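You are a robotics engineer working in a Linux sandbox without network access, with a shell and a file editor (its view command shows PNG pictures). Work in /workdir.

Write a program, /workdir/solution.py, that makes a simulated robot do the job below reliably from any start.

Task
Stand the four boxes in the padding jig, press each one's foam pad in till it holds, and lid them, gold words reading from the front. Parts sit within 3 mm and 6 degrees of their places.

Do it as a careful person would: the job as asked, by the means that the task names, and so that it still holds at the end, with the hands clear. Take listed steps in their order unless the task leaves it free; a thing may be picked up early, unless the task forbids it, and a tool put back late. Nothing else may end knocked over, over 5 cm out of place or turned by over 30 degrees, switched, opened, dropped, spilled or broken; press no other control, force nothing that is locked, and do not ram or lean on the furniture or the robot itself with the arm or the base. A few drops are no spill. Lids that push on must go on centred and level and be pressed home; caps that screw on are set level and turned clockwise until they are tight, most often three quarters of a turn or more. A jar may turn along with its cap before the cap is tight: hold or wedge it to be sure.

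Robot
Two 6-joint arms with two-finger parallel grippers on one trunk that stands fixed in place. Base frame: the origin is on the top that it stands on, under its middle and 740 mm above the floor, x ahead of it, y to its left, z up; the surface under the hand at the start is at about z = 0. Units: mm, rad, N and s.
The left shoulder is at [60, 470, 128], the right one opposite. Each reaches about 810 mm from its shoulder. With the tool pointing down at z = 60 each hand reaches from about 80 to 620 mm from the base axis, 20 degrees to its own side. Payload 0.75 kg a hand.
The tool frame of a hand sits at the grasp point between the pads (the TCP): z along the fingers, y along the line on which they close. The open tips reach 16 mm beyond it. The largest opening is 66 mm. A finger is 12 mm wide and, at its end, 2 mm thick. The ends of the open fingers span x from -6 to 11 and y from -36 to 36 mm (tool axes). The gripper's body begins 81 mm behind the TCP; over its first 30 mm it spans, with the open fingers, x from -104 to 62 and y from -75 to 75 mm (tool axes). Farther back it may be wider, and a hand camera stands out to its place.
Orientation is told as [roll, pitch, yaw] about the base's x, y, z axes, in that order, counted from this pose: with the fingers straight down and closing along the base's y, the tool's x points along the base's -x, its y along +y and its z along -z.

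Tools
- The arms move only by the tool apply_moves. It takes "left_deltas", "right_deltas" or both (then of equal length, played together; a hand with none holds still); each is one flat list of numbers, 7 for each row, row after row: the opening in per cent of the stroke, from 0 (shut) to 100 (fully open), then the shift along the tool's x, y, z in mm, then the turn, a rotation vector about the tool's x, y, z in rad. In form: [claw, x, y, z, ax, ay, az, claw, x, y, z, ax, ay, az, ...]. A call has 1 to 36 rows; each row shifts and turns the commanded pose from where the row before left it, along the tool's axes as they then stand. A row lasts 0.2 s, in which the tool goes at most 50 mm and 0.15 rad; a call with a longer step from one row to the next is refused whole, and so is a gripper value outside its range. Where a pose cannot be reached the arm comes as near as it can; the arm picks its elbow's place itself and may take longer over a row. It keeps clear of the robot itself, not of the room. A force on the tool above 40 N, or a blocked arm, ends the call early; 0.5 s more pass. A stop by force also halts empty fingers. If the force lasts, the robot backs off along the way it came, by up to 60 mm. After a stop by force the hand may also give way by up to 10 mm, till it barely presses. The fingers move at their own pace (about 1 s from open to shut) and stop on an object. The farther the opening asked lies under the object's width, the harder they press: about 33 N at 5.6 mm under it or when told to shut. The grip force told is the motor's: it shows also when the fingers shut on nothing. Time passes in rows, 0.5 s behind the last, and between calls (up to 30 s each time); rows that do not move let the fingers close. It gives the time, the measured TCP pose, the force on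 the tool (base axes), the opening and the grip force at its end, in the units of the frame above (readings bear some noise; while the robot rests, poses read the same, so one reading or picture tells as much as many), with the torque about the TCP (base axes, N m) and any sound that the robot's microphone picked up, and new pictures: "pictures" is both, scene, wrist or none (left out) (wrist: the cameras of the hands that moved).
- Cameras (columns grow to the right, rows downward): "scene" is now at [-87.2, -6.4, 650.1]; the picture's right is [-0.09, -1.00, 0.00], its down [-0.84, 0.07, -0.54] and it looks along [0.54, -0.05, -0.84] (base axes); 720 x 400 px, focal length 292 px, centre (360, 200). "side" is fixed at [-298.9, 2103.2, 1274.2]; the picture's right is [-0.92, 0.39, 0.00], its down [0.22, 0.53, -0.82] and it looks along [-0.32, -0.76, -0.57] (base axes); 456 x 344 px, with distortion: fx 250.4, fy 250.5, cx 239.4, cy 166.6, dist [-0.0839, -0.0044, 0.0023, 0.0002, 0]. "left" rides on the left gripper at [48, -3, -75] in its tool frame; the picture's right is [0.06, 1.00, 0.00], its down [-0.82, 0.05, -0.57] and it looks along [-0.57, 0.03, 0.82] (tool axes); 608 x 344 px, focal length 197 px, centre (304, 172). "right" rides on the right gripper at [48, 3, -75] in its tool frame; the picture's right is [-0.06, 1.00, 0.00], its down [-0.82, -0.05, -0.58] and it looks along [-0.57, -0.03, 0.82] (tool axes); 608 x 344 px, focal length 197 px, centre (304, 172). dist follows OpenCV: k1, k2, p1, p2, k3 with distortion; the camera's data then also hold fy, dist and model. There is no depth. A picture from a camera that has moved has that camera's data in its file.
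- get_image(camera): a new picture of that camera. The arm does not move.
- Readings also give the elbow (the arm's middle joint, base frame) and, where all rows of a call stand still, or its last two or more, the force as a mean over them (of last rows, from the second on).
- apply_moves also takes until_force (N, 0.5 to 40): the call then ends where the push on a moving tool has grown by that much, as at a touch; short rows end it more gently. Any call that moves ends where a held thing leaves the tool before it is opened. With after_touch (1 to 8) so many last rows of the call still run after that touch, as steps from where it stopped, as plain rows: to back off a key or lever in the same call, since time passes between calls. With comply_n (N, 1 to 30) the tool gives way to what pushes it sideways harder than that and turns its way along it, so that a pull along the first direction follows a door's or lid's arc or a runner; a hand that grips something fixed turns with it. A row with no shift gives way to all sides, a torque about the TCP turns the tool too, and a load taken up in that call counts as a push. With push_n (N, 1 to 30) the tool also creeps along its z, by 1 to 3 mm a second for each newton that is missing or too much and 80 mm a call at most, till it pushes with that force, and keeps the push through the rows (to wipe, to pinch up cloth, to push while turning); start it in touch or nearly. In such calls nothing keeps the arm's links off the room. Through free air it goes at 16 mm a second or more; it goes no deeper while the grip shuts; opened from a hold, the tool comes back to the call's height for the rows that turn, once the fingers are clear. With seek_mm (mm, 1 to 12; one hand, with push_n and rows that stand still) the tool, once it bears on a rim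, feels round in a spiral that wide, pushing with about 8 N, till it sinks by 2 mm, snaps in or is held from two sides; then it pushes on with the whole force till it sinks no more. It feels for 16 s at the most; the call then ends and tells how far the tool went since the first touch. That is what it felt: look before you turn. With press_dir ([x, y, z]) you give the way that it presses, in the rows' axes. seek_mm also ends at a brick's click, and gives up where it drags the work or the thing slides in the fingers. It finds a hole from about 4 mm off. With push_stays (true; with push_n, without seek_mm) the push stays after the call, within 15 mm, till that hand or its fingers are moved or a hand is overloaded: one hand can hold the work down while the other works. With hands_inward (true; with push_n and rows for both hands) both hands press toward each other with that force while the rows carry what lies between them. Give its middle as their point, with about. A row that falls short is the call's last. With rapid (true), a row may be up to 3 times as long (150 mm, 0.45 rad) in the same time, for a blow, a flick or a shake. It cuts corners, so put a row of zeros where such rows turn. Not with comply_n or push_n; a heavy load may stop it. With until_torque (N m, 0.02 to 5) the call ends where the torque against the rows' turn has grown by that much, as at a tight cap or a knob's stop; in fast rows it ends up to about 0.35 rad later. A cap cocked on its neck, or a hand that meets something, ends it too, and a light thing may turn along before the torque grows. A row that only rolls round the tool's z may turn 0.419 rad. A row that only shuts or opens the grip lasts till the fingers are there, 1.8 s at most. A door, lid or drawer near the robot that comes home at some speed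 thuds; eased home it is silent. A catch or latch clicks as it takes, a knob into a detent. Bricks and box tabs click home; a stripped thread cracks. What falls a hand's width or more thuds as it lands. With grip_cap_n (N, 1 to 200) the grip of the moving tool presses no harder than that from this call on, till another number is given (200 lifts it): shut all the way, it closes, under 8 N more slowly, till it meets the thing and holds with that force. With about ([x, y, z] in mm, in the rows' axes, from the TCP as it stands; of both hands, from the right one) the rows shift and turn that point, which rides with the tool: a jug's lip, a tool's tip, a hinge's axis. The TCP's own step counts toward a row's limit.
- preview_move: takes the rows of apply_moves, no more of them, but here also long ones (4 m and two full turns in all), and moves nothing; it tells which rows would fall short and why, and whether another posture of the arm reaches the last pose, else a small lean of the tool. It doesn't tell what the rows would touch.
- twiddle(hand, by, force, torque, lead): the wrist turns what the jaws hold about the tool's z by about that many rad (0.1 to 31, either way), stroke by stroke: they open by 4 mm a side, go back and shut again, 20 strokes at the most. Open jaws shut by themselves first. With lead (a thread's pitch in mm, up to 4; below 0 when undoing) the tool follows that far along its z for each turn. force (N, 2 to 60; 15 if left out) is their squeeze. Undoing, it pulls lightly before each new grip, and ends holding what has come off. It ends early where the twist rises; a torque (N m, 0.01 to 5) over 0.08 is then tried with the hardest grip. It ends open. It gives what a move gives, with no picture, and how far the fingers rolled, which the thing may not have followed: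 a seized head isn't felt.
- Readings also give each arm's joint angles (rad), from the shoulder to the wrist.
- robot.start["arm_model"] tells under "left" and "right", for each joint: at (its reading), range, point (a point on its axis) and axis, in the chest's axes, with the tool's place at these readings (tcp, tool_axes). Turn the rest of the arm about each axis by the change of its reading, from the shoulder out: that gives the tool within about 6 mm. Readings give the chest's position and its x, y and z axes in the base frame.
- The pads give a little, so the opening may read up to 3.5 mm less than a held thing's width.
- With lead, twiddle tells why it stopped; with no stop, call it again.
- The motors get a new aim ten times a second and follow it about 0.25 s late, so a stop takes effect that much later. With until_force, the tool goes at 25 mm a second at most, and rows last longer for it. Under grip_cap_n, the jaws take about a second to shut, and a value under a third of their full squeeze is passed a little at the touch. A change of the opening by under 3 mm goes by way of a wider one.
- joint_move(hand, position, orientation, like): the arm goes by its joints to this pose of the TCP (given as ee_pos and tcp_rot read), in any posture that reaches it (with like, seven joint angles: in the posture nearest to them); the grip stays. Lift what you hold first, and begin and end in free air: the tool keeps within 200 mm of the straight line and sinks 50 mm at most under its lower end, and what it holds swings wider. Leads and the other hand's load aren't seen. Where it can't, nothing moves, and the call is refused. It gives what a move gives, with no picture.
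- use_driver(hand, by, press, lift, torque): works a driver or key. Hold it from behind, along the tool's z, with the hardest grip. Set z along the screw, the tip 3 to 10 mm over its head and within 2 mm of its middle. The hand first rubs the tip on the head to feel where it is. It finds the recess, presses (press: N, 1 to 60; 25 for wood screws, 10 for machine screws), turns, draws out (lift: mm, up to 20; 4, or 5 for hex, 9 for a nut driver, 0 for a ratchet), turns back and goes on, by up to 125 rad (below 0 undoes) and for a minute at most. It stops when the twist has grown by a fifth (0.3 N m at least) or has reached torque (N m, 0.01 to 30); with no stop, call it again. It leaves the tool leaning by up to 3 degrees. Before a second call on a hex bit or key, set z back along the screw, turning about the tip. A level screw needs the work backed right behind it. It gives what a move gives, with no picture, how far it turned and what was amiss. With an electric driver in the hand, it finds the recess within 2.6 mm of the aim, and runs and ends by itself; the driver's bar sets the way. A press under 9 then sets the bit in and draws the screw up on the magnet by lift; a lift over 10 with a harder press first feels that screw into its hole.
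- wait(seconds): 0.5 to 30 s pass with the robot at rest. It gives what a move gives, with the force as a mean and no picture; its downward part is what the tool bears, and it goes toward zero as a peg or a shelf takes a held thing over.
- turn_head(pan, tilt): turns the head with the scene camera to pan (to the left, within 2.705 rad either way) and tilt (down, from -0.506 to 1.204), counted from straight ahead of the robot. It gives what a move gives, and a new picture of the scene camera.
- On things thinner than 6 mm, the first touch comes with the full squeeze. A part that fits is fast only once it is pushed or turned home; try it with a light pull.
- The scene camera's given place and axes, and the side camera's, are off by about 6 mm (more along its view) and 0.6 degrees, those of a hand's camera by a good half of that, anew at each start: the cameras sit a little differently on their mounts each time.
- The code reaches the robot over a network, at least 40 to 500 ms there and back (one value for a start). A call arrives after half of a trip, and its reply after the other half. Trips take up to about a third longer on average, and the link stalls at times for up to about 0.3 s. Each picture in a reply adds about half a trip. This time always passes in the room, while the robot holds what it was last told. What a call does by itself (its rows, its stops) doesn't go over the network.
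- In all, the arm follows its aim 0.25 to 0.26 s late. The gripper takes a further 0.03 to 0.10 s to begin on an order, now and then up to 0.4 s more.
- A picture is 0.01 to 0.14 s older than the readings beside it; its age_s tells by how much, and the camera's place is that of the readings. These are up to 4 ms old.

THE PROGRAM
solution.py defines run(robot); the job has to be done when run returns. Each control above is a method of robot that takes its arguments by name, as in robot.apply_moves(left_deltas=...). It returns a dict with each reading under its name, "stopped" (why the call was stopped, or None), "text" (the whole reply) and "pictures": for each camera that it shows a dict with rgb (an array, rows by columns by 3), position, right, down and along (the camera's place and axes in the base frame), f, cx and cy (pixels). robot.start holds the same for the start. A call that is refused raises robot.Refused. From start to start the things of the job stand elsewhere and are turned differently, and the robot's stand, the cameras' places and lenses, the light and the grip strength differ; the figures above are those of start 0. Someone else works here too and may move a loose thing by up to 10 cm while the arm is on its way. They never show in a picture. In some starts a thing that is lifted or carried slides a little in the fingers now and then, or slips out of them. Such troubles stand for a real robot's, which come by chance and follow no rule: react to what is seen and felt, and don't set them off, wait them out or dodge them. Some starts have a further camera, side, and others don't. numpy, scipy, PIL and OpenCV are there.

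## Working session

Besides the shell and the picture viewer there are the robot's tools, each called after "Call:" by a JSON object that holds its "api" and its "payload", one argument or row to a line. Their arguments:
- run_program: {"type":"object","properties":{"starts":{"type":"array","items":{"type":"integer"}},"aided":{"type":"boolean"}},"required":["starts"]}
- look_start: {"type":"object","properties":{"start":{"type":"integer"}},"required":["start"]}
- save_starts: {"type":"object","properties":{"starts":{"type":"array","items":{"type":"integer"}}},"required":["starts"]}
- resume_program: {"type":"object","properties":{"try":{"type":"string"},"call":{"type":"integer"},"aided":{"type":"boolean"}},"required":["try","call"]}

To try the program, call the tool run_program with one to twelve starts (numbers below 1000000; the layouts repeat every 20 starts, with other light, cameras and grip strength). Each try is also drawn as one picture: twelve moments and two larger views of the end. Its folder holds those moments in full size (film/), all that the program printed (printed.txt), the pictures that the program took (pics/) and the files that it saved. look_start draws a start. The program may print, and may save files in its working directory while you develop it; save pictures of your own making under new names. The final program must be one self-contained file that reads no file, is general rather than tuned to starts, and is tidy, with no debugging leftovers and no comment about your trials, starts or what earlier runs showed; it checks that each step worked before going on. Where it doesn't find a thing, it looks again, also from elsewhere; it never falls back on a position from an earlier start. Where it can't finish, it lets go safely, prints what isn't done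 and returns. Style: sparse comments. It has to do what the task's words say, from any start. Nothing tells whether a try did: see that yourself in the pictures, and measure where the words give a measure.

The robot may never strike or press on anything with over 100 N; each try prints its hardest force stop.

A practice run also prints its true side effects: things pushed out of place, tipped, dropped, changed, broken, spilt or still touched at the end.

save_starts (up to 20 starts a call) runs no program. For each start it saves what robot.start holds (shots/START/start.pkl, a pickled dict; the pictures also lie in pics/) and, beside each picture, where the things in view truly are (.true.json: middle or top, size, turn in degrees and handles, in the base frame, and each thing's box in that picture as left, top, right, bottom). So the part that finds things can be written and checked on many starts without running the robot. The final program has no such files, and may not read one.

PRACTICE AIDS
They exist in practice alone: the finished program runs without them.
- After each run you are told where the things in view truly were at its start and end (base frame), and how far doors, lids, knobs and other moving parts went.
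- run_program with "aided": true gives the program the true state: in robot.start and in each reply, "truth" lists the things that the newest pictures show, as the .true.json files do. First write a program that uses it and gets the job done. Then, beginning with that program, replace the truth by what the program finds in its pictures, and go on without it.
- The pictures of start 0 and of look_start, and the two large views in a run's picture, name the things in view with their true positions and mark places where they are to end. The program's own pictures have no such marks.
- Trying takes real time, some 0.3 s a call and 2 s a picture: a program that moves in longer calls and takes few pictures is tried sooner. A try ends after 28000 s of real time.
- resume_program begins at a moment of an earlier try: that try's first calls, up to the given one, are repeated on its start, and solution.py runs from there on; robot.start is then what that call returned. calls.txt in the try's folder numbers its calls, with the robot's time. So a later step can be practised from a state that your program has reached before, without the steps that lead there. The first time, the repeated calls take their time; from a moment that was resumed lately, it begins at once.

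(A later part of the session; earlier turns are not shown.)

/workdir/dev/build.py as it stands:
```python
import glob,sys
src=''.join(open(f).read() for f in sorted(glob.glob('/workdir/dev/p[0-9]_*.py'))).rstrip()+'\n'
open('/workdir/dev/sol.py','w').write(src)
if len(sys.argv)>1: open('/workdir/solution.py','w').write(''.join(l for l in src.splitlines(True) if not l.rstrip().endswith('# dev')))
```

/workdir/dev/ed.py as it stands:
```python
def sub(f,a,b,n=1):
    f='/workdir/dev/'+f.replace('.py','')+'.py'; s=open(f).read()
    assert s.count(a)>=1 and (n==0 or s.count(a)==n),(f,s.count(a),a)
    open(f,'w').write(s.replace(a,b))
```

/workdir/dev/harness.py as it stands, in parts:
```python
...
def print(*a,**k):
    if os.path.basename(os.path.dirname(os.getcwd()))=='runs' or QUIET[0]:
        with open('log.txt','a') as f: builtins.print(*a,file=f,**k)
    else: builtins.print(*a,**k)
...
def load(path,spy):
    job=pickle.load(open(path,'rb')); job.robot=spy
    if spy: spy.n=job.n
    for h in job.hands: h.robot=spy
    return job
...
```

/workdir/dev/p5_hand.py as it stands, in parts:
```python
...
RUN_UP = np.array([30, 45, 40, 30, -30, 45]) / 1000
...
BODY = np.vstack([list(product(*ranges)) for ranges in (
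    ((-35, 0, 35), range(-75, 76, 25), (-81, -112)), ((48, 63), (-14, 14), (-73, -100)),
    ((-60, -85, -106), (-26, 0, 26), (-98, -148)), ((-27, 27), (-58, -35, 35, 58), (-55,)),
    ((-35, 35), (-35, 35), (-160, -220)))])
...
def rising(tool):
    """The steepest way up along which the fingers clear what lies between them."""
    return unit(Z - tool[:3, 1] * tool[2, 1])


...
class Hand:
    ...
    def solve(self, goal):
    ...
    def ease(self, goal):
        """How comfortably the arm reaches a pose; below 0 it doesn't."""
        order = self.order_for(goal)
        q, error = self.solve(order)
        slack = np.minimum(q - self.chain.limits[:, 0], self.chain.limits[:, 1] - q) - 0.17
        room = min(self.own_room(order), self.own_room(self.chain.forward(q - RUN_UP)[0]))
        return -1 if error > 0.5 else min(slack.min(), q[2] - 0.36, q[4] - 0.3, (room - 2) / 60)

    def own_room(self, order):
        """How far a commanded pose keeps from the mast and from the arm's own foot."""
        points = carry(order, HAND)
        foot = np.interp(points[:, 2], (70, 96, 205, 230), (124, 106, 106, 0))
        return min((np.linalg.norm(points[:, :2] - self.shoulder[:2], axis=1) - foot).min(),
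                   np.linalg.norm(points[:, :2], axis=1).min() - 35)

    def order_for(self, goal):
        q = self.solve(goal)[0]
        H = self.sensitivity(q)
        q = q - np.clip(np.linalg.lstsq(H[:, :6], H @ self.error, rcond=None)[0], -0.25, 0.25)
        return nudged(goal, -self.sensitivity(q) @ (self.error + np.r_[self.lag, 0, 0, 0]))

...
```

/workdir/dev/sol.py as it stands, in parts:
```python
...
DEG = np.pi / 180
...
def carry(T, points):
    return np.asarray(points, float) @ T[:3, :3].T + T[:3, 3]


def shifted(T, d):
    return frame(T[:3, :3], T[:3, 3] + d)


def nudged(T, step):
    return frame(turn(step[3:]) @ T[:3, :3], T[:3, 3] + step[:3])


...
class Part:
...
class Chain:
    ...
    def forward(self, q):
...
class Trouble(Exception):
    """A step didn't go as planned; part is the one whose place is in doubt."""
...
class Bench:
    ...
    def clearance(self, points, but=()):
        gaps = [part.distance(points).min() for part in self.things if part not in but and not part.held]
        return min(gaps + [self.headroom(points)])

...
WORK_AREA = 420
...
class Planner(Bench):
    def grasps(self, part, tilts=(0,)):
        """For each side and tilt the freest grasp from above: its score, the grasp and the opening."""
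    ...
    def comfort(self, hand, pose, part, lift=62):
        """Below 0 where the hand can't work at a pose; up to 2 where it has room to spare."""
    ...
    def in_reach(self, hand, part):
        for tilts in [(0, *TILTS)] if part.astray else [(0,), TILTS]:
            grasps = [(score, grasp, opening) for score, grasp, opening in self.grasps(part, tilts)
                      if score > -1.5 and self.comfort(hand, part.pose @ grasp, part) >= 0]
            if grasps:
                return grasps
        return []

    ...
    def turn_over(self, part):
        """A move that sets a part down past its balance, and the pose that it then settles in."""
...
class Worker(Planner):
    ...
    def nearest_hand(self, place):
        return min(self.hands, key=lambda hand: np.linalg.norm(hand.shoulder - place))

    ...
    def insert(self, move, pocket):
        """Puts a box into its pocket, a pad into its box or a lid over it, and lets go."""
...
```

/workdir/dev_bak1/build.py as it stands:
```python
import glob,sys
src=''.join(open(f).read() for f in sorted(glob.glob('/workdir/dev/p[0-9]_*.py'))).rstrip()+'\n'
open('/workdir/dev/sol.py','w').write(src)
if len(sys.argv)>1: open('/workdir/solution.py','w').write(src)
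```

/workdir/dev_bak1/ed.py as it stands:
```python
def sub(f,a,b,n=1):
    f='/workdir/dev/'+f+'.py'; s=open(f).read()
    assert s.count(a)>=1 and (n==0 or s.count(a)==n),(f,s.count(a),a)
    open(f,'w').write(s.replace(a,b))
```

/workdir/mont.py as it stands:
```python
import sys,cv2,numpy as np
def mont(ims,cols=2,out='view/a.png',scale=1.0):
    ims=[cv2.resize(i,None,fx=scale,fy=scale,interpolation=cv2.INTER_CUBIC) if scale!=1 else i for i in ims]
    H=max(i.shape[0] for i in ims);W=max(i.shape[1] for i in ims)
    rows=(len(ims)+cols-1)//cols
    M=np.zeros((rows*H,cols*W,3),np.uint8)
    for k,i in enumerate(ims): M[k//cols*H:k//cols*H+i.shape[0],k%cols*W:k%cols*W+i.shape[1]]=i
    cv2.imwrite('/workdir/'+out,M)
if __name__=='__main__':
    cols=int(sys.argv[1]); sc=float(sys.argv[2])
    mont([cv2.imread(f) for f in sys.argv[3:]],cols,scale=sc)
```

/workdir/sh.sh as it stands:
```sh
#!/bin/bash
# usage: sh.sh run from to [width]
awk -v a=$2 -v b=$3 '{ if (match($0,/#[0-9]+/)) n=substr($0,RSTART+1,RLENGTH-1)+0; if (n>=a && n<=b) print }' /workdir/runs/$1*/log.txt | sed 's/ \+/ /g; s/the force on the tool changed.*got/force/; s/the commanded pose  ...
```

View /workdir/view/f.png

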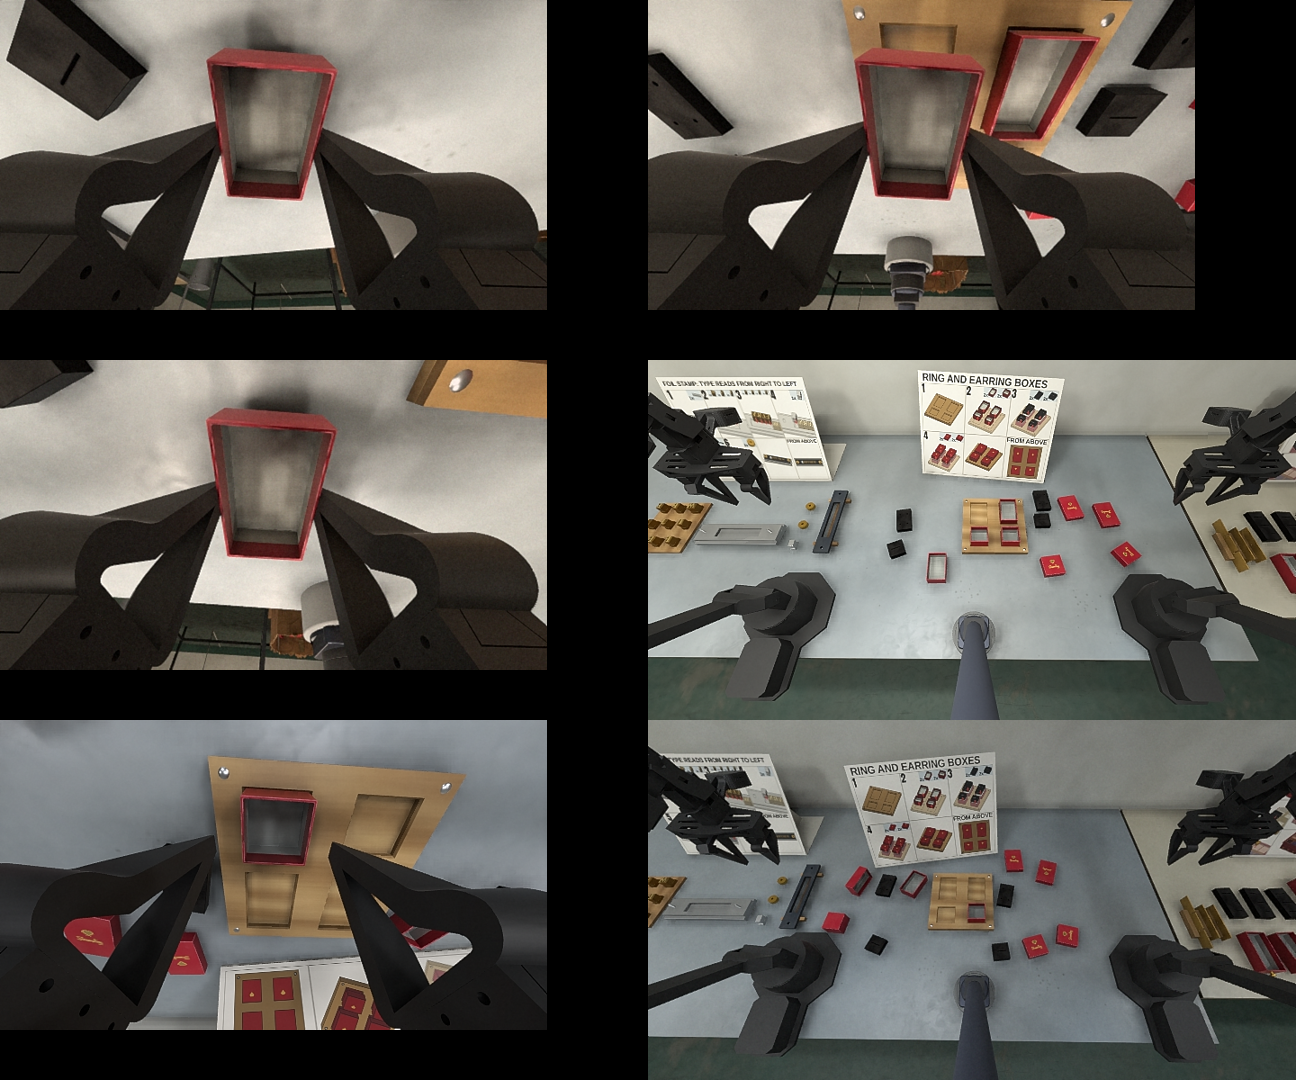

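```bash
cd /workdir && cat dev/p7_plan.py; grep -n "def own_room" -A22 dev/p5_hand.py; grep -n "def ease" -A10 dev/p5_hand.py; ls -d runs/*start39 runs/*start59 runs/*start79 2>/dev/null; grep -h "out of reach" runs/03[0-7]*/log.txt | sort | uniq -c | cut -c1-150 | head
```

```text
# ---------------------------------------------------------------- planning

GRIP_DEPTH = {('ring', 'box'): 17, ('earring', 'box'): 13, ('ring', 'pad'): 7, ('earring', 'pad'): 6,
              ('ring', 'lid'): 13, ('earring', 'lid'): 10}
WIDEST_GRIP = 57
TILTS = (15, -15, 28, -28)
# Farther than this to either side of the jig, things of other jobs may lie.
WORK_AREA = 420


class Move:
    """A part's way from where it lies to a goal; grasp is the tool's pose in the part's frame."""

    def __init__(self, hand, part, grasp, opening, goal, score):
        self.hand, self.part, self.grasp, self.opening = hand, part, grasp, opening
        self.goal, self.score = goal, score


def closing_axes(part):
    return [(s * axis, width) for axis, width in zip(part.R.T, part.size) for s in (1, -1)
            if width < WIDEST_GRIP and abs(axis[2]) < 0.72 and abs(axis @ part.up) < 0.5]


def heading(axis):
    """The tool's yaw that closes the fingers along an axis."""
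    return np.arctan2(axis[1], axis[0]) - np.pi / 2


def levelled(R):
    """The nearest way to lie flat, turned square to the bench."""
    k = np.argmax(abs(R[2]))
    down, ahead = np.eye(3)[k] * np.sign(R[2, k]), np.eye(3)[k - 1]
    return np.array([ahead, np.cross(down, ahead), down])


def variants(part, pose):
    """The poses that are as good as the given one."""
    count = 1 if part.kind == 'lid' else 4 if part.key == ('ring', 'box') else 2
    return [pose @ frame(turn(Z * 2 * np.pi * i / count)) for i in range(count)]


class Planner(Bench):
    def grasps(self, part, tilts=(0,)):
        """For each side and tilt the freest grasp from above: its score, the grasp and the opening."""
        height = abs(part.up @ part.R) @ part.size
        deepest = GRIP_DEPTH[part.key] if part.upright else min(14, height - 6)
        depths = sorted({deepest, min(deepest, 8), 5 if part.astray else deepest}, reverse=True)
        found = []
        for (axis, width), tilt in product(closing_axes(part), tilts):
            ahead = np.cross(part.up, axis)
            R = np.c_[ahead, axis, -part.up] @ turn(-Y * tilt * DEG)
            reach = abs(ahead @ part.R) @ part.half - (7 if part.astray else 12)
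            best = -np.inf, None, None
            for along, depth, (play, side) in product(
                    (0, 0.5, -0.5, 1, -1), depths, ((7, 0), (5, 2), (5, -2), (5, 3.3), (5, -3.3), (3, 0), (2, 0))):
                opening = min(STROKE, width + 2 * play)
                tip = part.p + part.up * (height / 2 - depth) + ahead * (along * reach + 2 - 0.15 * tilt)
                T = frame(R, tip) @ frame(p=(-4, side, -TIP))
                cost = 1.5 * abs(along) + 0.1 * (deepest - depth) + 1.7 * np.arccos(min(1, -R[2, 2]))
                if 4 - cost > best[0]:
                    shut = self.clearance(carry(T, finger_points(width) - side * Y), [part]) if part.astray else 6
                    score = min(self.clearance(carry(T, finger_points(opening))), 2 * shut - 4, 4) - cost
                    best = max(best, (score, inv(part.pose) @ T, opening), key=lambda option: option[0])
            found.append(best)
        return found

    def comfort(self, hand, pose, part, lift=62):
        """Below 0 where the hand can't work at a pose; up to 2 where it has room to spare."""
        body = carry(pose, BODY)
        beyond = abs(body[:, 1] - self.jig.p[1]) > WORK_AREA
        room = min(self.clearance(body, [part]), (body[:, 2] - np.where(beyond, 55, 8)).min()) - 4
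        if room < 0 or np.linalg.norm(pose[:2, 3] - 200 * pose[:2, 2] - hand.shoulder[:2]) > 590:
            return -1
        ease = min(hand.ease(pose), hand.ease(shifted(pose, rising(pose) * lift)))
        return -1 if ease < 0 else min(ease / 0.25, 1) + min(room / 20, 1)

    def moves(self, part, goals, hands=None, grasps=None):
        """The ways to take a part from above and to put it at one of the goals, the best first."""
        if grasps is None:
            return self.moves(part, goals, hands, self.grasps(part)) or self.moves(
                part, goals, hands, self.grasps(part, TILTS))
        found = []
        for (score, grasp, opening), hand in product(grasps, hands or self.hands):
            start = 0 if part.held else self.comfort(hand, part.pose @ grasp, part)
            if start < 0 or score < -1.5:
                continue
            for goal in goals:
                end = goal @ inv(squared(inv(grasp)))
                there = self.comfort(hand, end, part, 95 - end[2, 3]) if end[2, 2] < -0.75 else -1
                if there >= 0:
                    outward = unit(goal[:2, 3] - self.jig.p[:2]) @ end[:2, 0]
                    found.append(Move(hand, part, grasp, opening, goal, score + start + there + 0.5 * outward))
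        return sorted(found, key=lambda move: -move.score)

    def spots(self, part, hands, near):
        """Free places on the bench that the hands reach, the best first."""
        grid = np.array([(x, y, 5.0) for x in range(110, 420, 10) for y in range(-330, 331, 10)])
        room = np.min([other.distance(grid) for other in self.things if other is not part], 0)
        merit = np.minimum(room, 85) - 0.04 * np.linalg.norm(grid - near, axis=1)
        merit -= 0.25 * abs(grid[:, 0] - 230).clip(60) + 1e3 * (abs(grid[:, 1] - self.jig.p[1]) > WORK_AREA - 70)
        for hand in hands:
            reach = np.linalg.norm(grid[:, :2] - hand.shoulder[:2], axis=1)
            merit -= 0.3 * abs(reach - 380).clip(110) + 1e3 * ((reach > 560) | (reach < 200))
        for _ in range(10):
            best = merit.argmax()
            if merit[best] > -500:
                yield grid[best]
            merit[np.linalg.norm(grid - grid[best], axis=1) < 35] = -np.inf

    def fits(self, part, pose, tool):
        """Whether a part and the open fingers round it have room at a pose."""
        points = np.vstack([carry(pose, part.edges[::4, :3]), carry(tool, finger_points(STROKE))])
        return self.clearance(points, [part]) > 7

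    def in_reach(self, hand, part):
        for tilts in [(0, *TILTS)] if part.astray else [(0,), TILTS]:
            grasps = [(score, grasp, opening) for score, grasp, opening in self.grasps(part, tilts)
                      if score > -1.5 and self.comfort(hand, part.pose @ grasp, part) >= 0]
            if grasps:
                return grasps
        return []

    def shunts(self, part, hands, near, away=False):
        """Moves of the first hand that put a part on a free place which all the hands reach."""
        grasps = [(0, inv(hands[0].grip), STROKE)] if part.held else self.in_reach(hands[0], part)
        level = levelled(part.R)
        for spot, yaw in product(self.spots(part, hands, near), (0, 2, 1, 3, 0.5, 2.5, 1.5, 3.5)) if grasps else ():
            pose = lying(part, turn(Z * yaw * np.pi / 2) @ level, spot)
            if not away or abs(spot[1]) > 160:
                moves = self.moves(part, [pose], hands[:1], grasps)
                yield from [move for move in moves if self.fits(part, pose, pose @ move.grasp)][:1]

    def relay(self, part, goals):
        """A move after which the part can go on, or else one that makes room for that."""
        start = part.pose
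        far, near = sorted(self.hands, key=lambda hand: -np.linalg.norm(goals[0][:3, 3] - hand.shoulder))
        for hands in ([near], [far, near]) if part.upright else ([near], [far]):
            for move in self.shunts(part, hands, part.p):
                part.pose = move.goal
                goes_on = self.moves(part, goals, [near]) if part.upright else self.turn_over(part)
                part.pose = start
                if goes_on or part.astray:
                    return move
        for other in sorted(self.loose, key=lambda other: np.linalg.norm(other.p - (150, 0, 0))):
            for hand in self.hands if other is not part and abs(other.p[1]) < 160 else ():
                for move in self.shunts(other, [hand], other.p, away=True):
                    return move
        raise Trouble(f'found no way to move the {part}', part)

    def turning_grasps(self, part):
        """Grasps for a quarter turn toward upright: grasp, opening, the turn's axis and how far to turn."""
        up = part.R[:, 2]
        if abs(up[2]) < 0.5 and abs(np.cross(up, Z) @ part.R) @ part.size > WIDEST_GRIP:
            for score, grasp, opening in self.grasps(part):
                if abs(grasp[2, 1]) > 0.9 and score > 0:
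                    balance = np.arctan2(part.size[2], abs(part.R[2]) @ part.size)
                    yield grasp, opening, unit(np.cross(up, Z)), balance + 20 * DEG
            return
        for (first, last), (axis, width), rise, back in product(
                ((-30, 60), (-30, 52), (-30, 45), (45, -30)), closing_axes(part), (0, 0.55), (10, 15)):
            about = -axis * np.sign(last - first)
            if abs(up[2]) > 0.5 or np.cross(about, up)[2] > 0.8:
                R, rising = downward(heading(axis), first * DEG), np.cross(Z, about)
                length, height = (abs(d @ part.R) @ part.half for d in (rising, Z))
                T = frame(R, part.p + rising * rise * length - back * R[:, 2] - 3 * R[:, 0])
                opening = min(STROKE, width + 16)
                fingers = carry(T, finger_points(opening))
                balance = np.arctan2(length, height * (1 - 0.3 * part.mouth * up[2]))
                if (abs(last - first) * DEG > balance + 0.1 and fingers[:, 2].min() > 3
                        and self.clearance(fingers) > 3):
                    yield inv(part.pose) @ T, opening, about, abs(last - first) * DEG

    def turn_over(self, part):
        """A move that sets a part down past its balance, and the pose that it then settles in."""
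        best = None
        for grasp, opening, about, angle in self.turning_grasps(part):
            for hand in self.hands:
                start = self.comfort(hand, part.pose @ grasp, part)
                for spot, yaw in product(list(self.spots(part, [hand], part.p))[:4], range(8)) if start >= 0 else ():
                    swing = turn(Z * yaw * np.pi / 4)
                    goal = lying(part, swing @ turn(about * angle) @ part.R, spot)
                    rest = swing @ turn(about * np.pi / 2) @ part.R
                    corners = CORNERS * part.half
                    edge = corners[np.argsort(carry(goal, corners)[:, 2])[:2]].mean(0)
                    rest = lying(part, rest, carry(goal, edge) - rest @ edge)
                    tool = goal @ grasp
                    if carry(tool, finger_points(STROKE))[:, 2].min() > 3 and self.fits(part, rest, tool):
                        there = self.comfort(hand, tool, part)
                        score = start + there - 0.1 * min(yaw, 8 - yaw)
                        if there >= 0 and (best is None or score > best[0].score):
                            best = Move(hand, part, grasp, opening, goal, score), rest
                        if best and best[0].score > 3.2:
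                            return best
        return best


111:    def own_room(self, order):
112-        """How far a commanded pose keeps from the mast and from the arm's own foot."""
113-        points = carry(order, HAND)
114-        foot = np.interp(points[:, 2], (70, 96, 205, 230), (124, 106, 106, 0))
115-        return min((np.linalg.norm(points[:, :2] - self.shoulder[:2], axis=1) - foot).min(),
116-                   np.linalg.norm(points[:, :2], axis=1).min() - 35)
117-
118-    def order_for(self, goal):
119-        q = self.solve(goal)[0]
120-        H = self.sensitivity(q)
121-        q = q - np.clip(np.linalg.lstsq(H[:, :6], H @ self.error, rcond=None)[0], -0.25, 0.25)
122-        return nudged(goal, -self.sensitivity(q) @ (self.error + np.r_[self.lag, 0, 0, 0]))
123-
124-    def route(self, a, b):
125-        """Poses on a straight line, the tool turning the way that its joints allow."""
126-        qa, qb = self.solve(a)[0], self.solve(b)[0]
127-        middle = self.chain.forward((qa + qb) / 2)[0]
128-        span = max(np.linalg.norm(gap(a, b)[:3]) / 40, 2 * np.linalg.norm(gap(a, middle)[3:]) / 0.13)
129-        count = int(span + 2.5)
130-        pace = np.minimum(np.minimum(np.arange(count) + 1, count - np.arange(count)), 2)
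131-        poses = []
132-        for t in np.cumsum(pace)[:-1] / pace.sum():
133-            R = self.chain.forward(qa + t * (qb - qa))[0][:3, :3]
103:    def ease(self, goal):
104-        """How comfortably the arm reaches a pose; below 0 it doesn't."""
105-        order = self.order_for(goal)
106-        q, error = self.solve(order)
107-        slack = np.minimum(q - self.chain.limits[:, 0], self.chain.limits[:, 1] - q) - 0.17
108-        room = min(self.own_room(order), self.own_room(self.chain.forward(q - RUN_UP)[0]))
109-        return -1 if error > 0.5 else min(slack.min(), q[2] - 0.36, q[4] - 0.3, (room - 2) / 60)
110-
111-    def own_room(self, order):
112-        """How far a commanded pose keeps from the mast and from the arm's own foot."""
113-        points = carry(order, HAND)
runs/031_start39
runs/032_start59
      1   #112 left {} pos [270.1, -71.0, 99.9] F [-1.0, 1.8, 0.7] w 59.1 0.1  {'left hand out of reach, approached as far as the arm can': 'row 8 (ro
      1   #114 left {} pos [269.0, -71.1, 93.9] F [0.3, -0.1, -2.7] w 66.0 0.0  {'left hand out of reach, approached as far as the arm can': 'row 3 (r
      1   #236 left {} pos [258.1, -66.4, 96.3] F [-2.0, 2.0, 0.6] w 66.0 0.0  {'left hand out of reach, approached as far as the arm can': 'row 7 (ro
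      1   #238 left {} pos [257.1, -64.8, 105.0] F [-0.1, 1.0, 0.3] w 66.0 0.1  {'left hand out of reach, approached as far as the arm can': 'row 3 (r
      1   #246 left {} pos [262.3, -65.8, 101.0] F [-0.5, 1.6, 0.5] w 66.0 0.0  {'left hand out of reach, approached as far as the arm can': 'row 6 (r
      1   #248 left {} pos [262.1, -65.2, 101.8] F [-0.3, 0.3, 0.1] w 66.0 0.0  {'left hand out of reach, approached as far as the arm can': 'row 3 (r
      1   #355 right {} pos [364.1, 79.7, 92.0] F [-0.1, -2.6, -0.5] w 0.8 0.1  {'right hand out of reach, approached as far as the arm can': 'row 4 (
      1   #357 right {} pos [363.4, 78.1, 87.1] F [0.7, 0.5, -1.5] w 0.8 0.0  {'right hand out of reach, approached as far as the arm can': 'row 3 (ro
```

```bash
cd /workdir && cat > dev/t48.py <<'E'
import sys,glob; sys.path.insert(0,'/workdir/dev')
from harness import *
from multiprocessing import Pool
def one(f):
    job=pickle.load(open(f,'rb')); rng=np.random.default_rng(0); out=[]
    for p in job.things:
        for a,b in Part(p.style,p.kind,p.pose).__dict__.items(): p.__dict__.setdefault(a,b)
    for p in job.loose:
        if min(np.linalg.norm((p.p-h.shoulder)[:2]) for h in job.hands)>215: continue
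        P=p.pose; E=[h.error.copy() for h in job.hands]; r=t=both=0; N=12
        for i in range(N):
            p.pose=nudged(P,np.r_[rng.normal(0,4,2),0,0,0,rng.normal(0,.04)])
            for h,e in zip(job.hands,E): h.error=e+np.r_[rng.normal(0,.015,6),0,0,0]
            a=any(job.in_reach(h,p) for h in job.hands); b=bool(job.turn_over(p)) if not p.upright else a
            r+=a; t+=b; both+=a or b
        p.pose=P
        out.append(f'{f.split("/")[-2]} {p} {p.p.round()} {"" if p.upright else "!"} r={min(np.linalg.norm((p.p-h.shoulder)[:2]) for h in job.hands):.0f} above {r}/{N} turn {t} either {both}')
    return out
fs=[]
for d in sorted(glob.glob('/workdir/runs/03[123]_*')):
    k=sorted(glob.glob(d+'/k*.pkl'),key=lambda f:int(os.path.basename(f)[1:-4]))
    if k: fs.append(k[0])
with Pool(os.cpu_count()) as pool:
    for o in pool.map(one,fs):
        for l in o: builtins.print(l)
E
nproc; OMP_NUM_THREADS=1 timeout 550 python3 dev/t48.py
```

```text
2
031_start37 ring lid [ 124. -319.   10.]  r=164 above 12/12 turn 12 either 12
031_start38 ring box [122. 322.  17.] ! r=160 above 11/12 turn 12 either 12
031_start38 ring lid [ 133. -329.   10.]  r=158 above 2/12 turn 2 either 2
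031_start39 ring box [193. 412.  17.] ! r=145 above 10/12 turn 12 either 12
031_start39 ring pad [132. 280.   9.]  r=203 above 12/12 turn 12 either 12
031_start40 ring lid [ 141. -285.   10.]  r=202 above 12/12 turn 12 either 12
031_start40 ring box [229. 385.  17.] ! r=190 above 12/12 turn 12 either 12
031_start42 ring lid [ 190. -304.   10.]  r=211 above 12/12 turn 12 either 12
031_start42 ring lid [ 225. -422.   10.]  r=171 above 6/12 turn 6 either 6
031_start43 ring lid [ 131. -280.   10.]  r=203 above 12/12 turn 12 either 12
031_start44 ring lid [ 186. -335.   10.]  r=184 above 12/12 turn 12 either 12
031_start45 ring box [150. 330.  17.] ! r=167 above 12/12 turn 12 either 12
031_start45 ring lid [ 209. -325.   10.]  r=208 above 12/12 turn 12 either 12
031_start46 ring lid [ 256. -413.   10.]  r=204 above 12/12 turn 12 either 12
031_start49 ring lid [ 194. -322.   10.]  r=200 above 12/12 turn 12 either 12
031_start55 ring lid [ 224. -430.   10.]  r=168 above 12/12 turn 12 either 12
031_start55 ring box [170. 304.  17.] ! r=200 above 12/12 turn 12 either 12
032_start55 ring lid [ 224. -430.   10.]  r=168 above 12/12 turn 12 either 12
032_start55 ring box [170. 303.  17.] ! r=200 above 12/12 turn 12 either 12
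032_start56 ring lid [ 203. -366.   10.]  r=177 above 12/12 turn 12 either 12
032_start57 ring lid [ 129. -314.   10.]  r=170 above 12/12 turn 12 either 12
032_start58 ring box [120. 310.  25.] ! r=171 above 12/12 turn 0 either 12
032_start58 ring lid [ 135. -334.   10.]  r=155 above 5/12 turn 5 either 5
032_start59 ring box [185. 396.  17.] ! r=146 above 7/12 turn 12 either 12
032_start59 ring pad [122. 267.   9.]  r=213 above 12/12 turn 12 either 12
032_start60 ring lid [ 143. -284.   10.]  r=204 above 12/12 turn 12 either 12
032_start60 ring box [235. 385.  17.] ! r=195 above 12/12 turn 12 either 12
032_start61 ring lid [ 223. -443.   10.]  r=165 above 11/12 turn 11 either 11
032_start62 ring lid [ 215. -436.   10.]  r=159 above 12/12 turn 12 either 12
032_start62 ring lid [ 180. -317.   10.]  r=195 above 12/12 turn 12 either 12
032_start64 ring lid [ 191. -341.   10.]  r=183 above 12/12 turn 12 either 12
032_start65 ring box [179. 318.  17.] ! r=193 above 12/12 turn 12 either 12
032_start66 ring lid [ 247. -421.   10.]  r=193 above 12/12 turn 12 either 12
033_start68 ring box [127. 267.  17.] ! r=214 above 12/12 turn 12 either 12
033_start69 ring box [257. 390.  17.] ! r=213 above 12/12 turn 12 either 12
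033_start69 ring lid [ 198. -306.   10.]  r=214 above 12/12 turn 12 either 12
033_start71 ring pad [208. 328.   9.]  r=205 above 12/12 turn 12 either 12
033_start73 ring lid [ 142. -303.   10.]  r=185 above 12/12 turn 12 either 12
033_start73 ring box [235. 393.  17.] ! r=191 above 12/12 turn 12 either 12
033_start74 ring lid [ 161. -311.   10.]  r=188 above 12/12 turn 12 either 12
033_start75 ring lid [ 229. -436.   10.]  r=172 above 12/12 turn 12 either 12
033_start75 ring box [181. 298.  17.] ! r=211 above 12/12 turn 12 either 12
033_start76 ring lid [ 228. -368.   10.]  r=197 above 12/12 turn 12 either 12
033_start77 ring lid [ 139. -308.   10.]  r=181 above 12/12 turn 12 either 12
033_start78 ring box [113. 328.  25.] ! r=152 above 11/12 turn 0 either 11
033_start78 ring lid [ 126. -318.   10.]  r=166 above 5/12 turn 5 either 5
```

```bash
cd /workdir && sed -n 1,40p dev/p5_hand.py | grep -n "HAND\|BODY\|RUN_UP" ; grep -n "^HAND" -A5 dev/p5_hand.py; cat > dev/t49.py <<'E'
import sys,glob; sys.path.insert(0,'/workdir/dev')
from harness import *
for d,xy in (('031_start38',(133,-329)),('031_start42',(225,-422)),('032_start59',(185,396))):
    f=sorted(glob.glob(f'/workdir/runs/{d}/k*.pkl'),key=lambda f:int(os.path.basename(f)[1:-4]))[0]
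    job=pickle.load(open(f,'rb'))
    p=min(job.loose,key=lambda p:np.linalg.norm(p.p[:2]-xy)); h=job.nearest_hand(p.p); builtins.print(d,p,p.p,h.error[:6]/DEG)
    T=(0,15,-15,28,-28,40,-40); rows=[]
    for i,(s,g,o) in enumerate(job.grasps(p,T)):
        pose=p.pose@g; r=[]
        for P in (pose,shifted(pose,rising(pose)*62)):
            order=h.order_for(P); q,e=h.solve(order)
            sl=np.minimum(q-h.chain.limits[:,0],h.chain.limits[:,1]-q)-.17
            r.append((e,sl.min(),sl.argmin(),q[2]-.36,q[4]-.3,min(h.own_room(order),h.own_room(h.chain.forward(q-RUN_UP)[0]))-2))
        c=job.comfort(h,pose,p)
        if min(x[5] for x in r)>-22: builtins.print(' axis',i//len(T),'tilt',T[i%len(T)],'score %.1f comfort %.2f'%(s,c),' | '.join('e %.1f slack %.2f(j%d) elb %.2f wr %.2f room %.0f'%x for x in r))
E
python3 dev/t49.py
```

```text
6:RUN_UP = np.array([30, 45, 40, 30, -30, 45]) / 1000
13:BODY = np.vstack([list(product(*ranges)) for ranges in (
32:HAND = np.vstack([BODY, finger_points(STROKE)])
32:HAND = np.vstack([BODY, finger_points(STROKE)])
33-
34-
35-def rising(tool):
36-    """The steepest way up along which the fingers clear what lies between them."""
37-    return unit(Z - tool[:3, 1] * tool[2, 1])
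031_start38 ring lid [ 132.56 -329.42   10.  ] [-0.03 -0.4  -0.3   2.49 -1.53  3.44]
 axis 0 tilt 28 score 3.2 comfort -1.00 e 0.0 slack 0.26(j2) elb 2.31 wr 0.72 room -21 | e 0.0 slack 0.37(j2) elb 2.21 wr 1.00 room -20
 axis 0 tilt 40 score 2.8 comfort -1.00 e 0.0 slack 0.28(j5) elb 2.27 wr 0.83 room -19 | e 0.0 slack 0.38(j2) elb 2.19 wr 1.09 room -17
 axis 1 tilt -28 score 3.2 comfort -1.00 e 0.0 slack 0.26(j2) elb 2.31 wr 0.70 room -21 | e 0.0 slack 0.36(j2) elb 2.21 wr 0.98 room -20
 axis 1 tilt -40 score 2.8 comfort -1.00 e 0.0 slack 0.31(j2) elb 2.27 wr 0.82 room -19 | e 0.0 slack 0.38(j2) elb 2.20 wr 1.08 room -17
 axis 2 tilt 0 score 4.0 comfort -1.00 e 0.0 slack 0.23(j2) elb 2.35 wr 0.54 room -14 | e 0.0 slack 0.36(j2) elb 2.22 wr 0.85 room -13
 axis 2 tilt -15 score 3.6 comfort 1.65 e 0.0 slack 0.38(j2) elb 2.19 wr 0.74 room 10 | e 0.0 slack 0.49(j2) elb 2.09 wr 1.01 room 10
 axis 2 tilt -28 score 3.2 comfort 1.98 e 0.0 slack 0.51(j2) elb 2.07 wr 0.90 room 15 | e 0.0 slack 0.57(j4) elb 1.98 wr 1.16 room 18
 axis 2 tilt -40 score 2.8 comfort -1.00 e 0.0 slack 0.62(j2) elb 1.96 wr 1.06 room 15 | e 0.0 slack 0.44(j4) elb 1.90 wr 1.28 room 20
 axis 3 tilt 28 score 3.2 comfort -1.00 e 3.2 slack -0.17(j5) elb 2.07 wr 0.92 room 4 | e 2.9 slack -0.17(j5) elb 1.99 wr 1.17 room 22
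 axis 3 tilt 40 score 2.8 comfort -1.00 e 3.7 slack -0.17(j5) elb 1.96 wr 1.07 room 19 | e 3.4 slack -0.17(j5) elb 1.90 wr 1.30 room 23
031_start42 ring lid [ 224.59 -421.87   10.  ] [ 0.07  0.06 -0.33 -0.08  1.63 -3.53]
 axis 0 tilt -15 score 3.6 comfort -1.00 e 0.0 slack 0.31(j2) elb 2.27 wr 0.61 room -13 | e 0.0 slack 0.42(j2) elb 2.16 wr 0.89 room -12
 axis 0 tilt -28 score 3.2 comfort -1.00 e 0.0 slack 0.39(j2) elb 2.19 wr 0.74 room -7 | e 0.0 slack 0.48(j2) elb 2.10 wr 1.01 room 2
 axis 0 tilt -40 score 2.8 comfort -1.00 e 0.0 slack 0.47(j2) elb 2.11 wr 0.88 room -2 | e 0.0 slack 0.53(j2) elb 2.05 wr 1.12 room 3
 axis 1 tilt 15 score 3.6 comfort -1.00 e 0.0 slack 0.30(j2) elb 2.27 wr 0.61 room -15 | e 0.0 slack 0.42(j2) elb 2.16 wr 0.90 room -14
 axis 1 tilt 28 score 3.2 comfort -1.00 e 0.0 slack 0.28(j5) elb 2.19 wr 0.76 room -7 | e 0.0 slack 0.38(j5) elb 2.10 wr 1.02 room 0
 axis 1 tilt 40 score 2.8 comfort -1.00 e 0.0 slack 0.15(j5) elb 2.11 wr 0.89 room -2 | e 0.0 slack 0.26(j5) elb 2.05 wr 1.13 room 4
 axis 2 tilt 0 score 4.0 comfort -1.00 e 0.0 slack 0.23(j2) elb 2.35 wr 0.48 room -7 | e 0.0 slack 0.36(j2) elb 2.22 wr 0.79 room -5
 axis 2 tilt -15 score 3.6 comfort 1.98 e 0.0 slack 0.37(j2) elb 2.20 wr 0.66 room 15 | e 0.0 slack 0.48(j2) elb 2.10 wr 0.94 room 15
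 axis 2 tilt -28 score 3.2 comfort 2.00 e 0.0 slack 0.49(j2) elb 2.08 wr 0.83 room 17 | e 0.0 slack 0.57(j2) elb 2.00 wr 1.08 room 18
 axis 2 tilt -40 score 2.8 comfort 1.18 e 0.0 slack 0.60(j2) elb 1.98 wr 0.98 room 15 | e 0.0 slack 0.52(j4) elb 1.92 wr 1.21 room 16
 axis 3 tilt 28 score 3.2 comfort -1.00 e 0.0 slack -0.11(j5) elb 2.09 wr 0.84 room 1 | e 0.0 slack -0.08(j5) elb 2.01 wr 1.09 room 19
 axis 3 tilt 40 score 2.8 comfort -1.00 e 0.0 slack -0.16(j5) elb 1.98 wr 0.99 room 19 | e 0.0 slack -0.12(j5) elb 1.92 wr 1.22 room 20
032_start59 ring box [185.24 395.68  17.  ] [ 0.43  0.11 -0.17 -2.61  0.64 -1.97]
 axis 0 tilt 28 score 3.2 comfort -1.00 e 0.0 slack -0.06(j5) elb 2.12 wr 0.91 room -10 | e 0.0 slack -0.04(j5) elb 2.02 wr 1.17 room 15
 axis 0 tilt 40 score 2.8 comfort -1.00 e 0.0 slack -0.10(j5) elb 2.01 wr 1.05 room 5 | e 0.0 slack -0.07(j5) elb 1.94 wr 1.29 room 15
 axis 1 tilt 0 score 4.0 comfort -1.00 e 0.0 slack 0.22(j2) elb 2.36 wr 0.59 room -19 | e 0.0 slack 0.36(j2) elb 2.21 wr 0.89 room -19
 axis 1 tilt -15 score 3.6 comfort 1.10 e 0.0 slack 0.35(j2) elb 2.22 wr 0.75 room 1 | e 0.0 slack 0.47(j2) elb 2.10 wr 1.03 room 2
 axis 1 tilt -28 score 3.2 comfort 0.89 e 0.0 slack 0.47(j2) elb 2.11 wr 0.90 room 2 | e 0.0 slack 0.56(j2) elb 2.01 wr 1.16 room 12
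 axis 1 tilt -40 score 2.8 comfort -1.00 e 0.0 slack 0.57(j2) elb 2.01 wr 1.03 room 1 | e 0.0 slack 0.46(j4) elb 1.94 wr 1.27 room 11
```

```bash
cd /workdir && sed -n 10,20p dev/p5_hand.py; cat > dev/t50.py <<'E'
import sys,glob; sys.path.insert(0,'/workdir/dev')
from harness import *
for d,xy in (('031_start38',(133,-329)),('031_start42',(225,-422))):
    f=sorted(glob.glob(f'/workdir/runs/{d}/k*.pkl'),key=lambda f:int(os.path.basename(f)[1:-4]))[0]
    job=pickle.load(open(f,'rb')); rng=np.random.default_rng(0)
    p=min(job.loose,key=lambda p:np.linalg.norm(p.p[:2]-xy)); h=job.nearest_hand(p.p); P=p.pose; e=h.error.copy()
    for i in range(7):
        p.pose=nudged(P,np.r_[rng.normal(0,4,2),0,0,0,rng.normal(0,.04)]); h.error=e+np.r_[rng.normal(0,.015,6),0,0,0]
        out=[]
        for k,(s,g,o) in enumerate(job.grasps(p,(-15,-28))):
            if k//2!=2: continue
            pose=p.pose@g; body=carry(pose,BODY); beyond=abs(body[:,1]-job.jig.p[1])>WORK_AREA
            out.append('s %.1f c %.2f clear %.0f low %.0f ease %.2f %.2f'%(s,job.comfort(h,pose,p),job.clearance(body,[p]),(body[:,2]-np.where(beyond,55,8)).min(),h.ease(pose),h.ease(shifted(pose,rising(pose)*62))))
        builtins.print(d,p.p.round(),len(job.in_reach(h,p)),' | '.join(out))
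E
python3 dev/t50.py
```

```text
FINGER = np.array([(-1.5, -0.3, 16.5), (10, -0.3, 16.5), (10, 2.2, 16.5), (17.3, 17.8, -25), (26, 22.5, -44.5),
                   (23, 23.5, -57), (-3, -0.3, 8), (-19.3, 4, -40), (-26, 5.5, -58)])
# The rail, the camera, the bracket opposite to it, the fingers' roots and the wrist.
BODY = np.vstack([list(product(*ranges)) for ranges in (
    ((-35, 0, 35), range(-75, 76, 25), (-81, -112)), ((48, 63), (-14, 14), (-73, -100)),
    ((-60, -85, -106), (-26, 0, 26), (-98, -148)), ((-27, 27), (-58, -35, 35, 58), (-55,)),
    ((-35, 35), (-35, 35), (-160, -220)))])


class Trouble(Exception):
    """A step didn't go as planned; part is the one whose place is in doubt."""
031_start38 [ 133. -330.   10.] 2 s 3.6 c 1.83 clear 69 low 60 ease 0.21 0.22 | s 3.2 c 2.00 clear 36 low 47 ease 0.28 0.31
031_start38 [ 127. -332.   10.] 1 s 3.6 c -1.00 clear 69 low 60 ease -0.03 0.01 | s 3.2 c 1.15 clear 36 low 47 ease 0.04 0.09
031_start38 [ 134. -325.   10.] 2 s 3.6 c 2.00 clear 69 low 60 ease 0.26 0.28 | s 3.2 c 2.00 clear 36 low 47 ease 0.34 0.38
031_start38 [ 129. -331.   10.] 2 s 3.6 c 1.40 clear 69 low 60 ease 0.10 0.12 | s 3.2 c 1.69 clear 36 low 47 ease 0.17 0.22
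031_start38 [ 130. -330.   10.] 2 s 3.6 c 2.00 clear 69 low 60 ease 0.27 0.27 | s 3.2 c 2.00 clear 36 low 47 ease 0.34 0.38
031_start38 [ 131. -324.   10.] 2 s 3.6 c 1.98 clear 69 low 60 ease 0.26 0.25 | s 3.2 c 2.00 clear 36 low 47 ease 0.37 0.44
031_start38 [ 127. -328.   10.] 2 s 3.6 c 1.22 clear 69 low 60 ease 0.06 0.10 | s 3.2 c 1.32 clear 36 low 47 ease 0.08 0.16
031_start42 [ 225. -422.   10.] 2 s 3.6 c 2.00 clear 51 low 27 ease 0.31 0.32 | s 3.2 c 2.00 clear 40 low 47 ease 0.35 0.36
031_start42 [ 220. -424.   10.] 2 s 3.6 c 1.10 clear 51 low 27 ease 0.03 0.06 | s 3.2 c 1.12 clear 40 low 47 ease 0.03 0.05
031_start42 [ 226. -418.   10.] 2 s 3.6 c 2.00 clear 52 low 54 ease 0.32 0.33 | s 3.2 c 2.00 clear 40 low 47 ease 0.37 0.38
031_start42 [ 221. -424.   10.] 2 s 3.6 c 1.70 clear 51 low 27 ease 0.17 0.19 | s 3.2 c 1.79 clear 40 low 47 ease 0.20 0.21
031_start42 [ 222. -422.   10.] 1 s 3.6 c 2.00 clear 50 low 54 ease 0.35 0.35 | s 3.2 c 2.00 clear 40 low 47 ease 0.38 0.39
031_start42 [ 223. -416.   10.] 2 s 3.6 c 2.00 clear 49 low 54 ease 0.28 0.27 | s 3.2 c 2.00 clear 38 low 47 ease 0.35 0.33
031_start42 [ 219. -420.   10.] 2 s 3.6 c 1.28 clear 50 low 54 ease 0.07 0.10 | s 3.2 c 1.16 clear 39 low 47 ease 0.04 0.07
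```

```bash
cd /workdir && python3 - <<'E'
import sys; sys.path.insert(0,'dev')
from ed import sub
sub('p8_job','''        if not looks:
            raise Trouble(f'the {part} is out of reach', part)
''','''        if not looks:
            turns = not part.upright and self.turn_over(part)
            if not turns:
                raise Trouble(f'the {part} is out of reach', part)
            looks = [(0, turns[0].hand, turns[0].grasp)]
''')
E
python3 dev/build.py; P=runs/038_start210/pics; ls $P | grep png | sed -n 34,66p | tr '\n' ' '; ./sh.sh 036 89 110 170 | grep -v "lift\|grip_cap"
```

```text
090_left.png 093_left.png 096_left.png 097_left.png 101_left.png 102_left.png 106_left.png 107_left.png 110_left.png 114_scene.png 115_left.png 117_left.png 121_left.png 122_left.png 128_left.png 133_scene.png 134_right.png 136_left.png 138_left.png 140_left.png 143_left.png 144_left.png 148_left.png 149_left.png 152_left.png 155_right.png 157_right.png 160_right.png 161_right.png 165_right.png 166_right.png 175_right.png 178_left.png  look#89 l at [358.1 -5.52 80.47] d [0.46 0.21 0.09] [-0.04 -0.1 -0.09] | jig:0.97/164 elid:1.00/63 epad:1.00/112 rpad:0.81/23 epad:1.00/14 rbox:0.82/78 rbox:0.79/26 ebox
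check earring box 0.99 120.64 [-0.04 0.4 0. 0. 0. 0. ]
The earring box is in its place.
TRUTH [([361.0, -5.0, 23.0], 90.0, 0), ([450.0, 366.0, 25.0], 94.0, 90)] mine [358.21 -5.67 23. ]
saved s3 at call 89
STEP (('earring', -45, 39.5), 'box') call 89
 look#90 l at [451.06 366.86 110.25] d [1.79 0.34 0.28] [ 0.29 0.94 -0.27] | ebox:1.00/85
 look#94 l at [450.78 367.39 74.16] d [-0.43 -0.27 -0.49] [ 0.02 0.11 -0.09] | ebox:1.00/91
 #95 left {'until_force': 12} pos [451.5, 366.3, 51.7] F [0.6, 0.0, 1.0] w 41.9 0.0 
 look#97 l UNSURE at [449.78 364.76 72.32] d [0. 0. 0.] [0. 0. 0.] | ebox*:0.99/58 | grip [-0.22 -0.65 28.27] [-0.16 -0.82 -0.03]
 look#98 l UNSURE at [181.52 200.65 61.03] d [0. 0. 0.] [0. 0. 0.] | ebox*:0.92/57 | grip [-0.01 -0.74 29.05] [-0.21 -0.61 0.05]
 #99 left {'until_force': 7} pos [183.5, 202.3, 48.5] F [0.4, -0.1, 2.6] w 24.8 12.3 STOP row 5 (left hand): force 
 look#104 l at [171.19 197.25 88.77] d [-4.18 -0.49 1.22] [-0.73 0.08 0.43] | jig:0.86/38 epad:1.00/76 rpad:1.00/26 ebox:0.08/117 rbox:0.81/47 rbox:0.92/21 ebox:0.41/14
Trouble: the earring box is not where it was.
 loose earring box[140. 186. 14.] earring lid[ 439. -333. 8.] earring lid[ 363. -206. 8.] earring pad[ 387. -104. 8.] ring pad[250. -84. 9.] ring lid[ 223. -289. 10.] rin
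saved k108 at call 108
STEP (('earring', -45, 39.5), 'box') call 108
 look#109 l at [139.47 180.17 85.8 ] d [-0.72 -2.55 -0.03] [ 0.22 -0.08 0.36] | jig:0.82/50 ebox:0.98/119 epad:1.00/69 rpad:1.00/38 rbox:0.74/54 rbox:0.81/13
```

```bash
cd /workdir && P=runs/038_start210/pics; python3 mont.py 2 0.9 $P/107_left.png $P/110_left.png $P/114_scene.png $P/115_left.png $P/122_left.png $P/128_left.png $P/133_scene.png $P/136_left.png; cp view/a.png view/g.png
```

```text
(no output)
```

View /workdir/view/g.png

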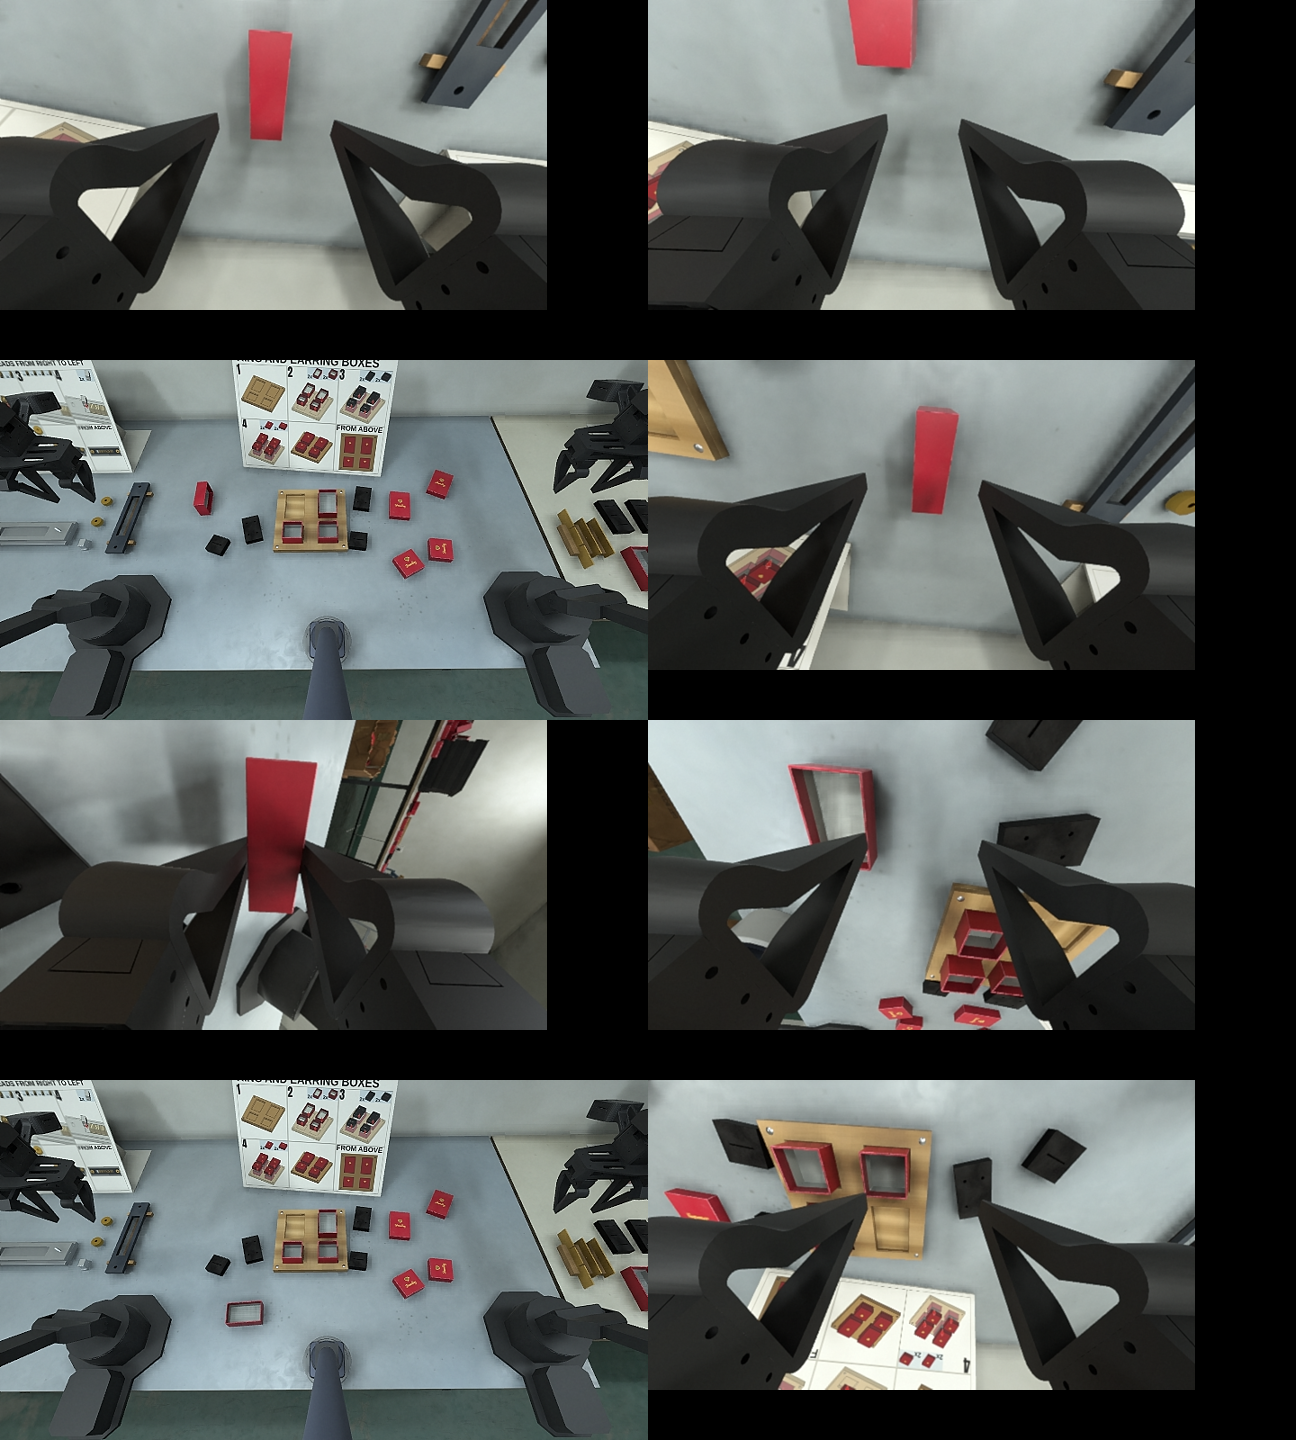

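```bash
cd /workdir && python3 dev/build.py final && python3 dev/lint.py && cp solution.py final_v5.py
```

```text
unused def __str__
attrs set()
1929 lines
["print(f'The {part} is in its place.')", "print(f'Trouble: {trouble}.')", "print('Not in place: ' + ', '.join(undone) + '.' if undone else 'All four boxes are padded and lidded.')"]
```

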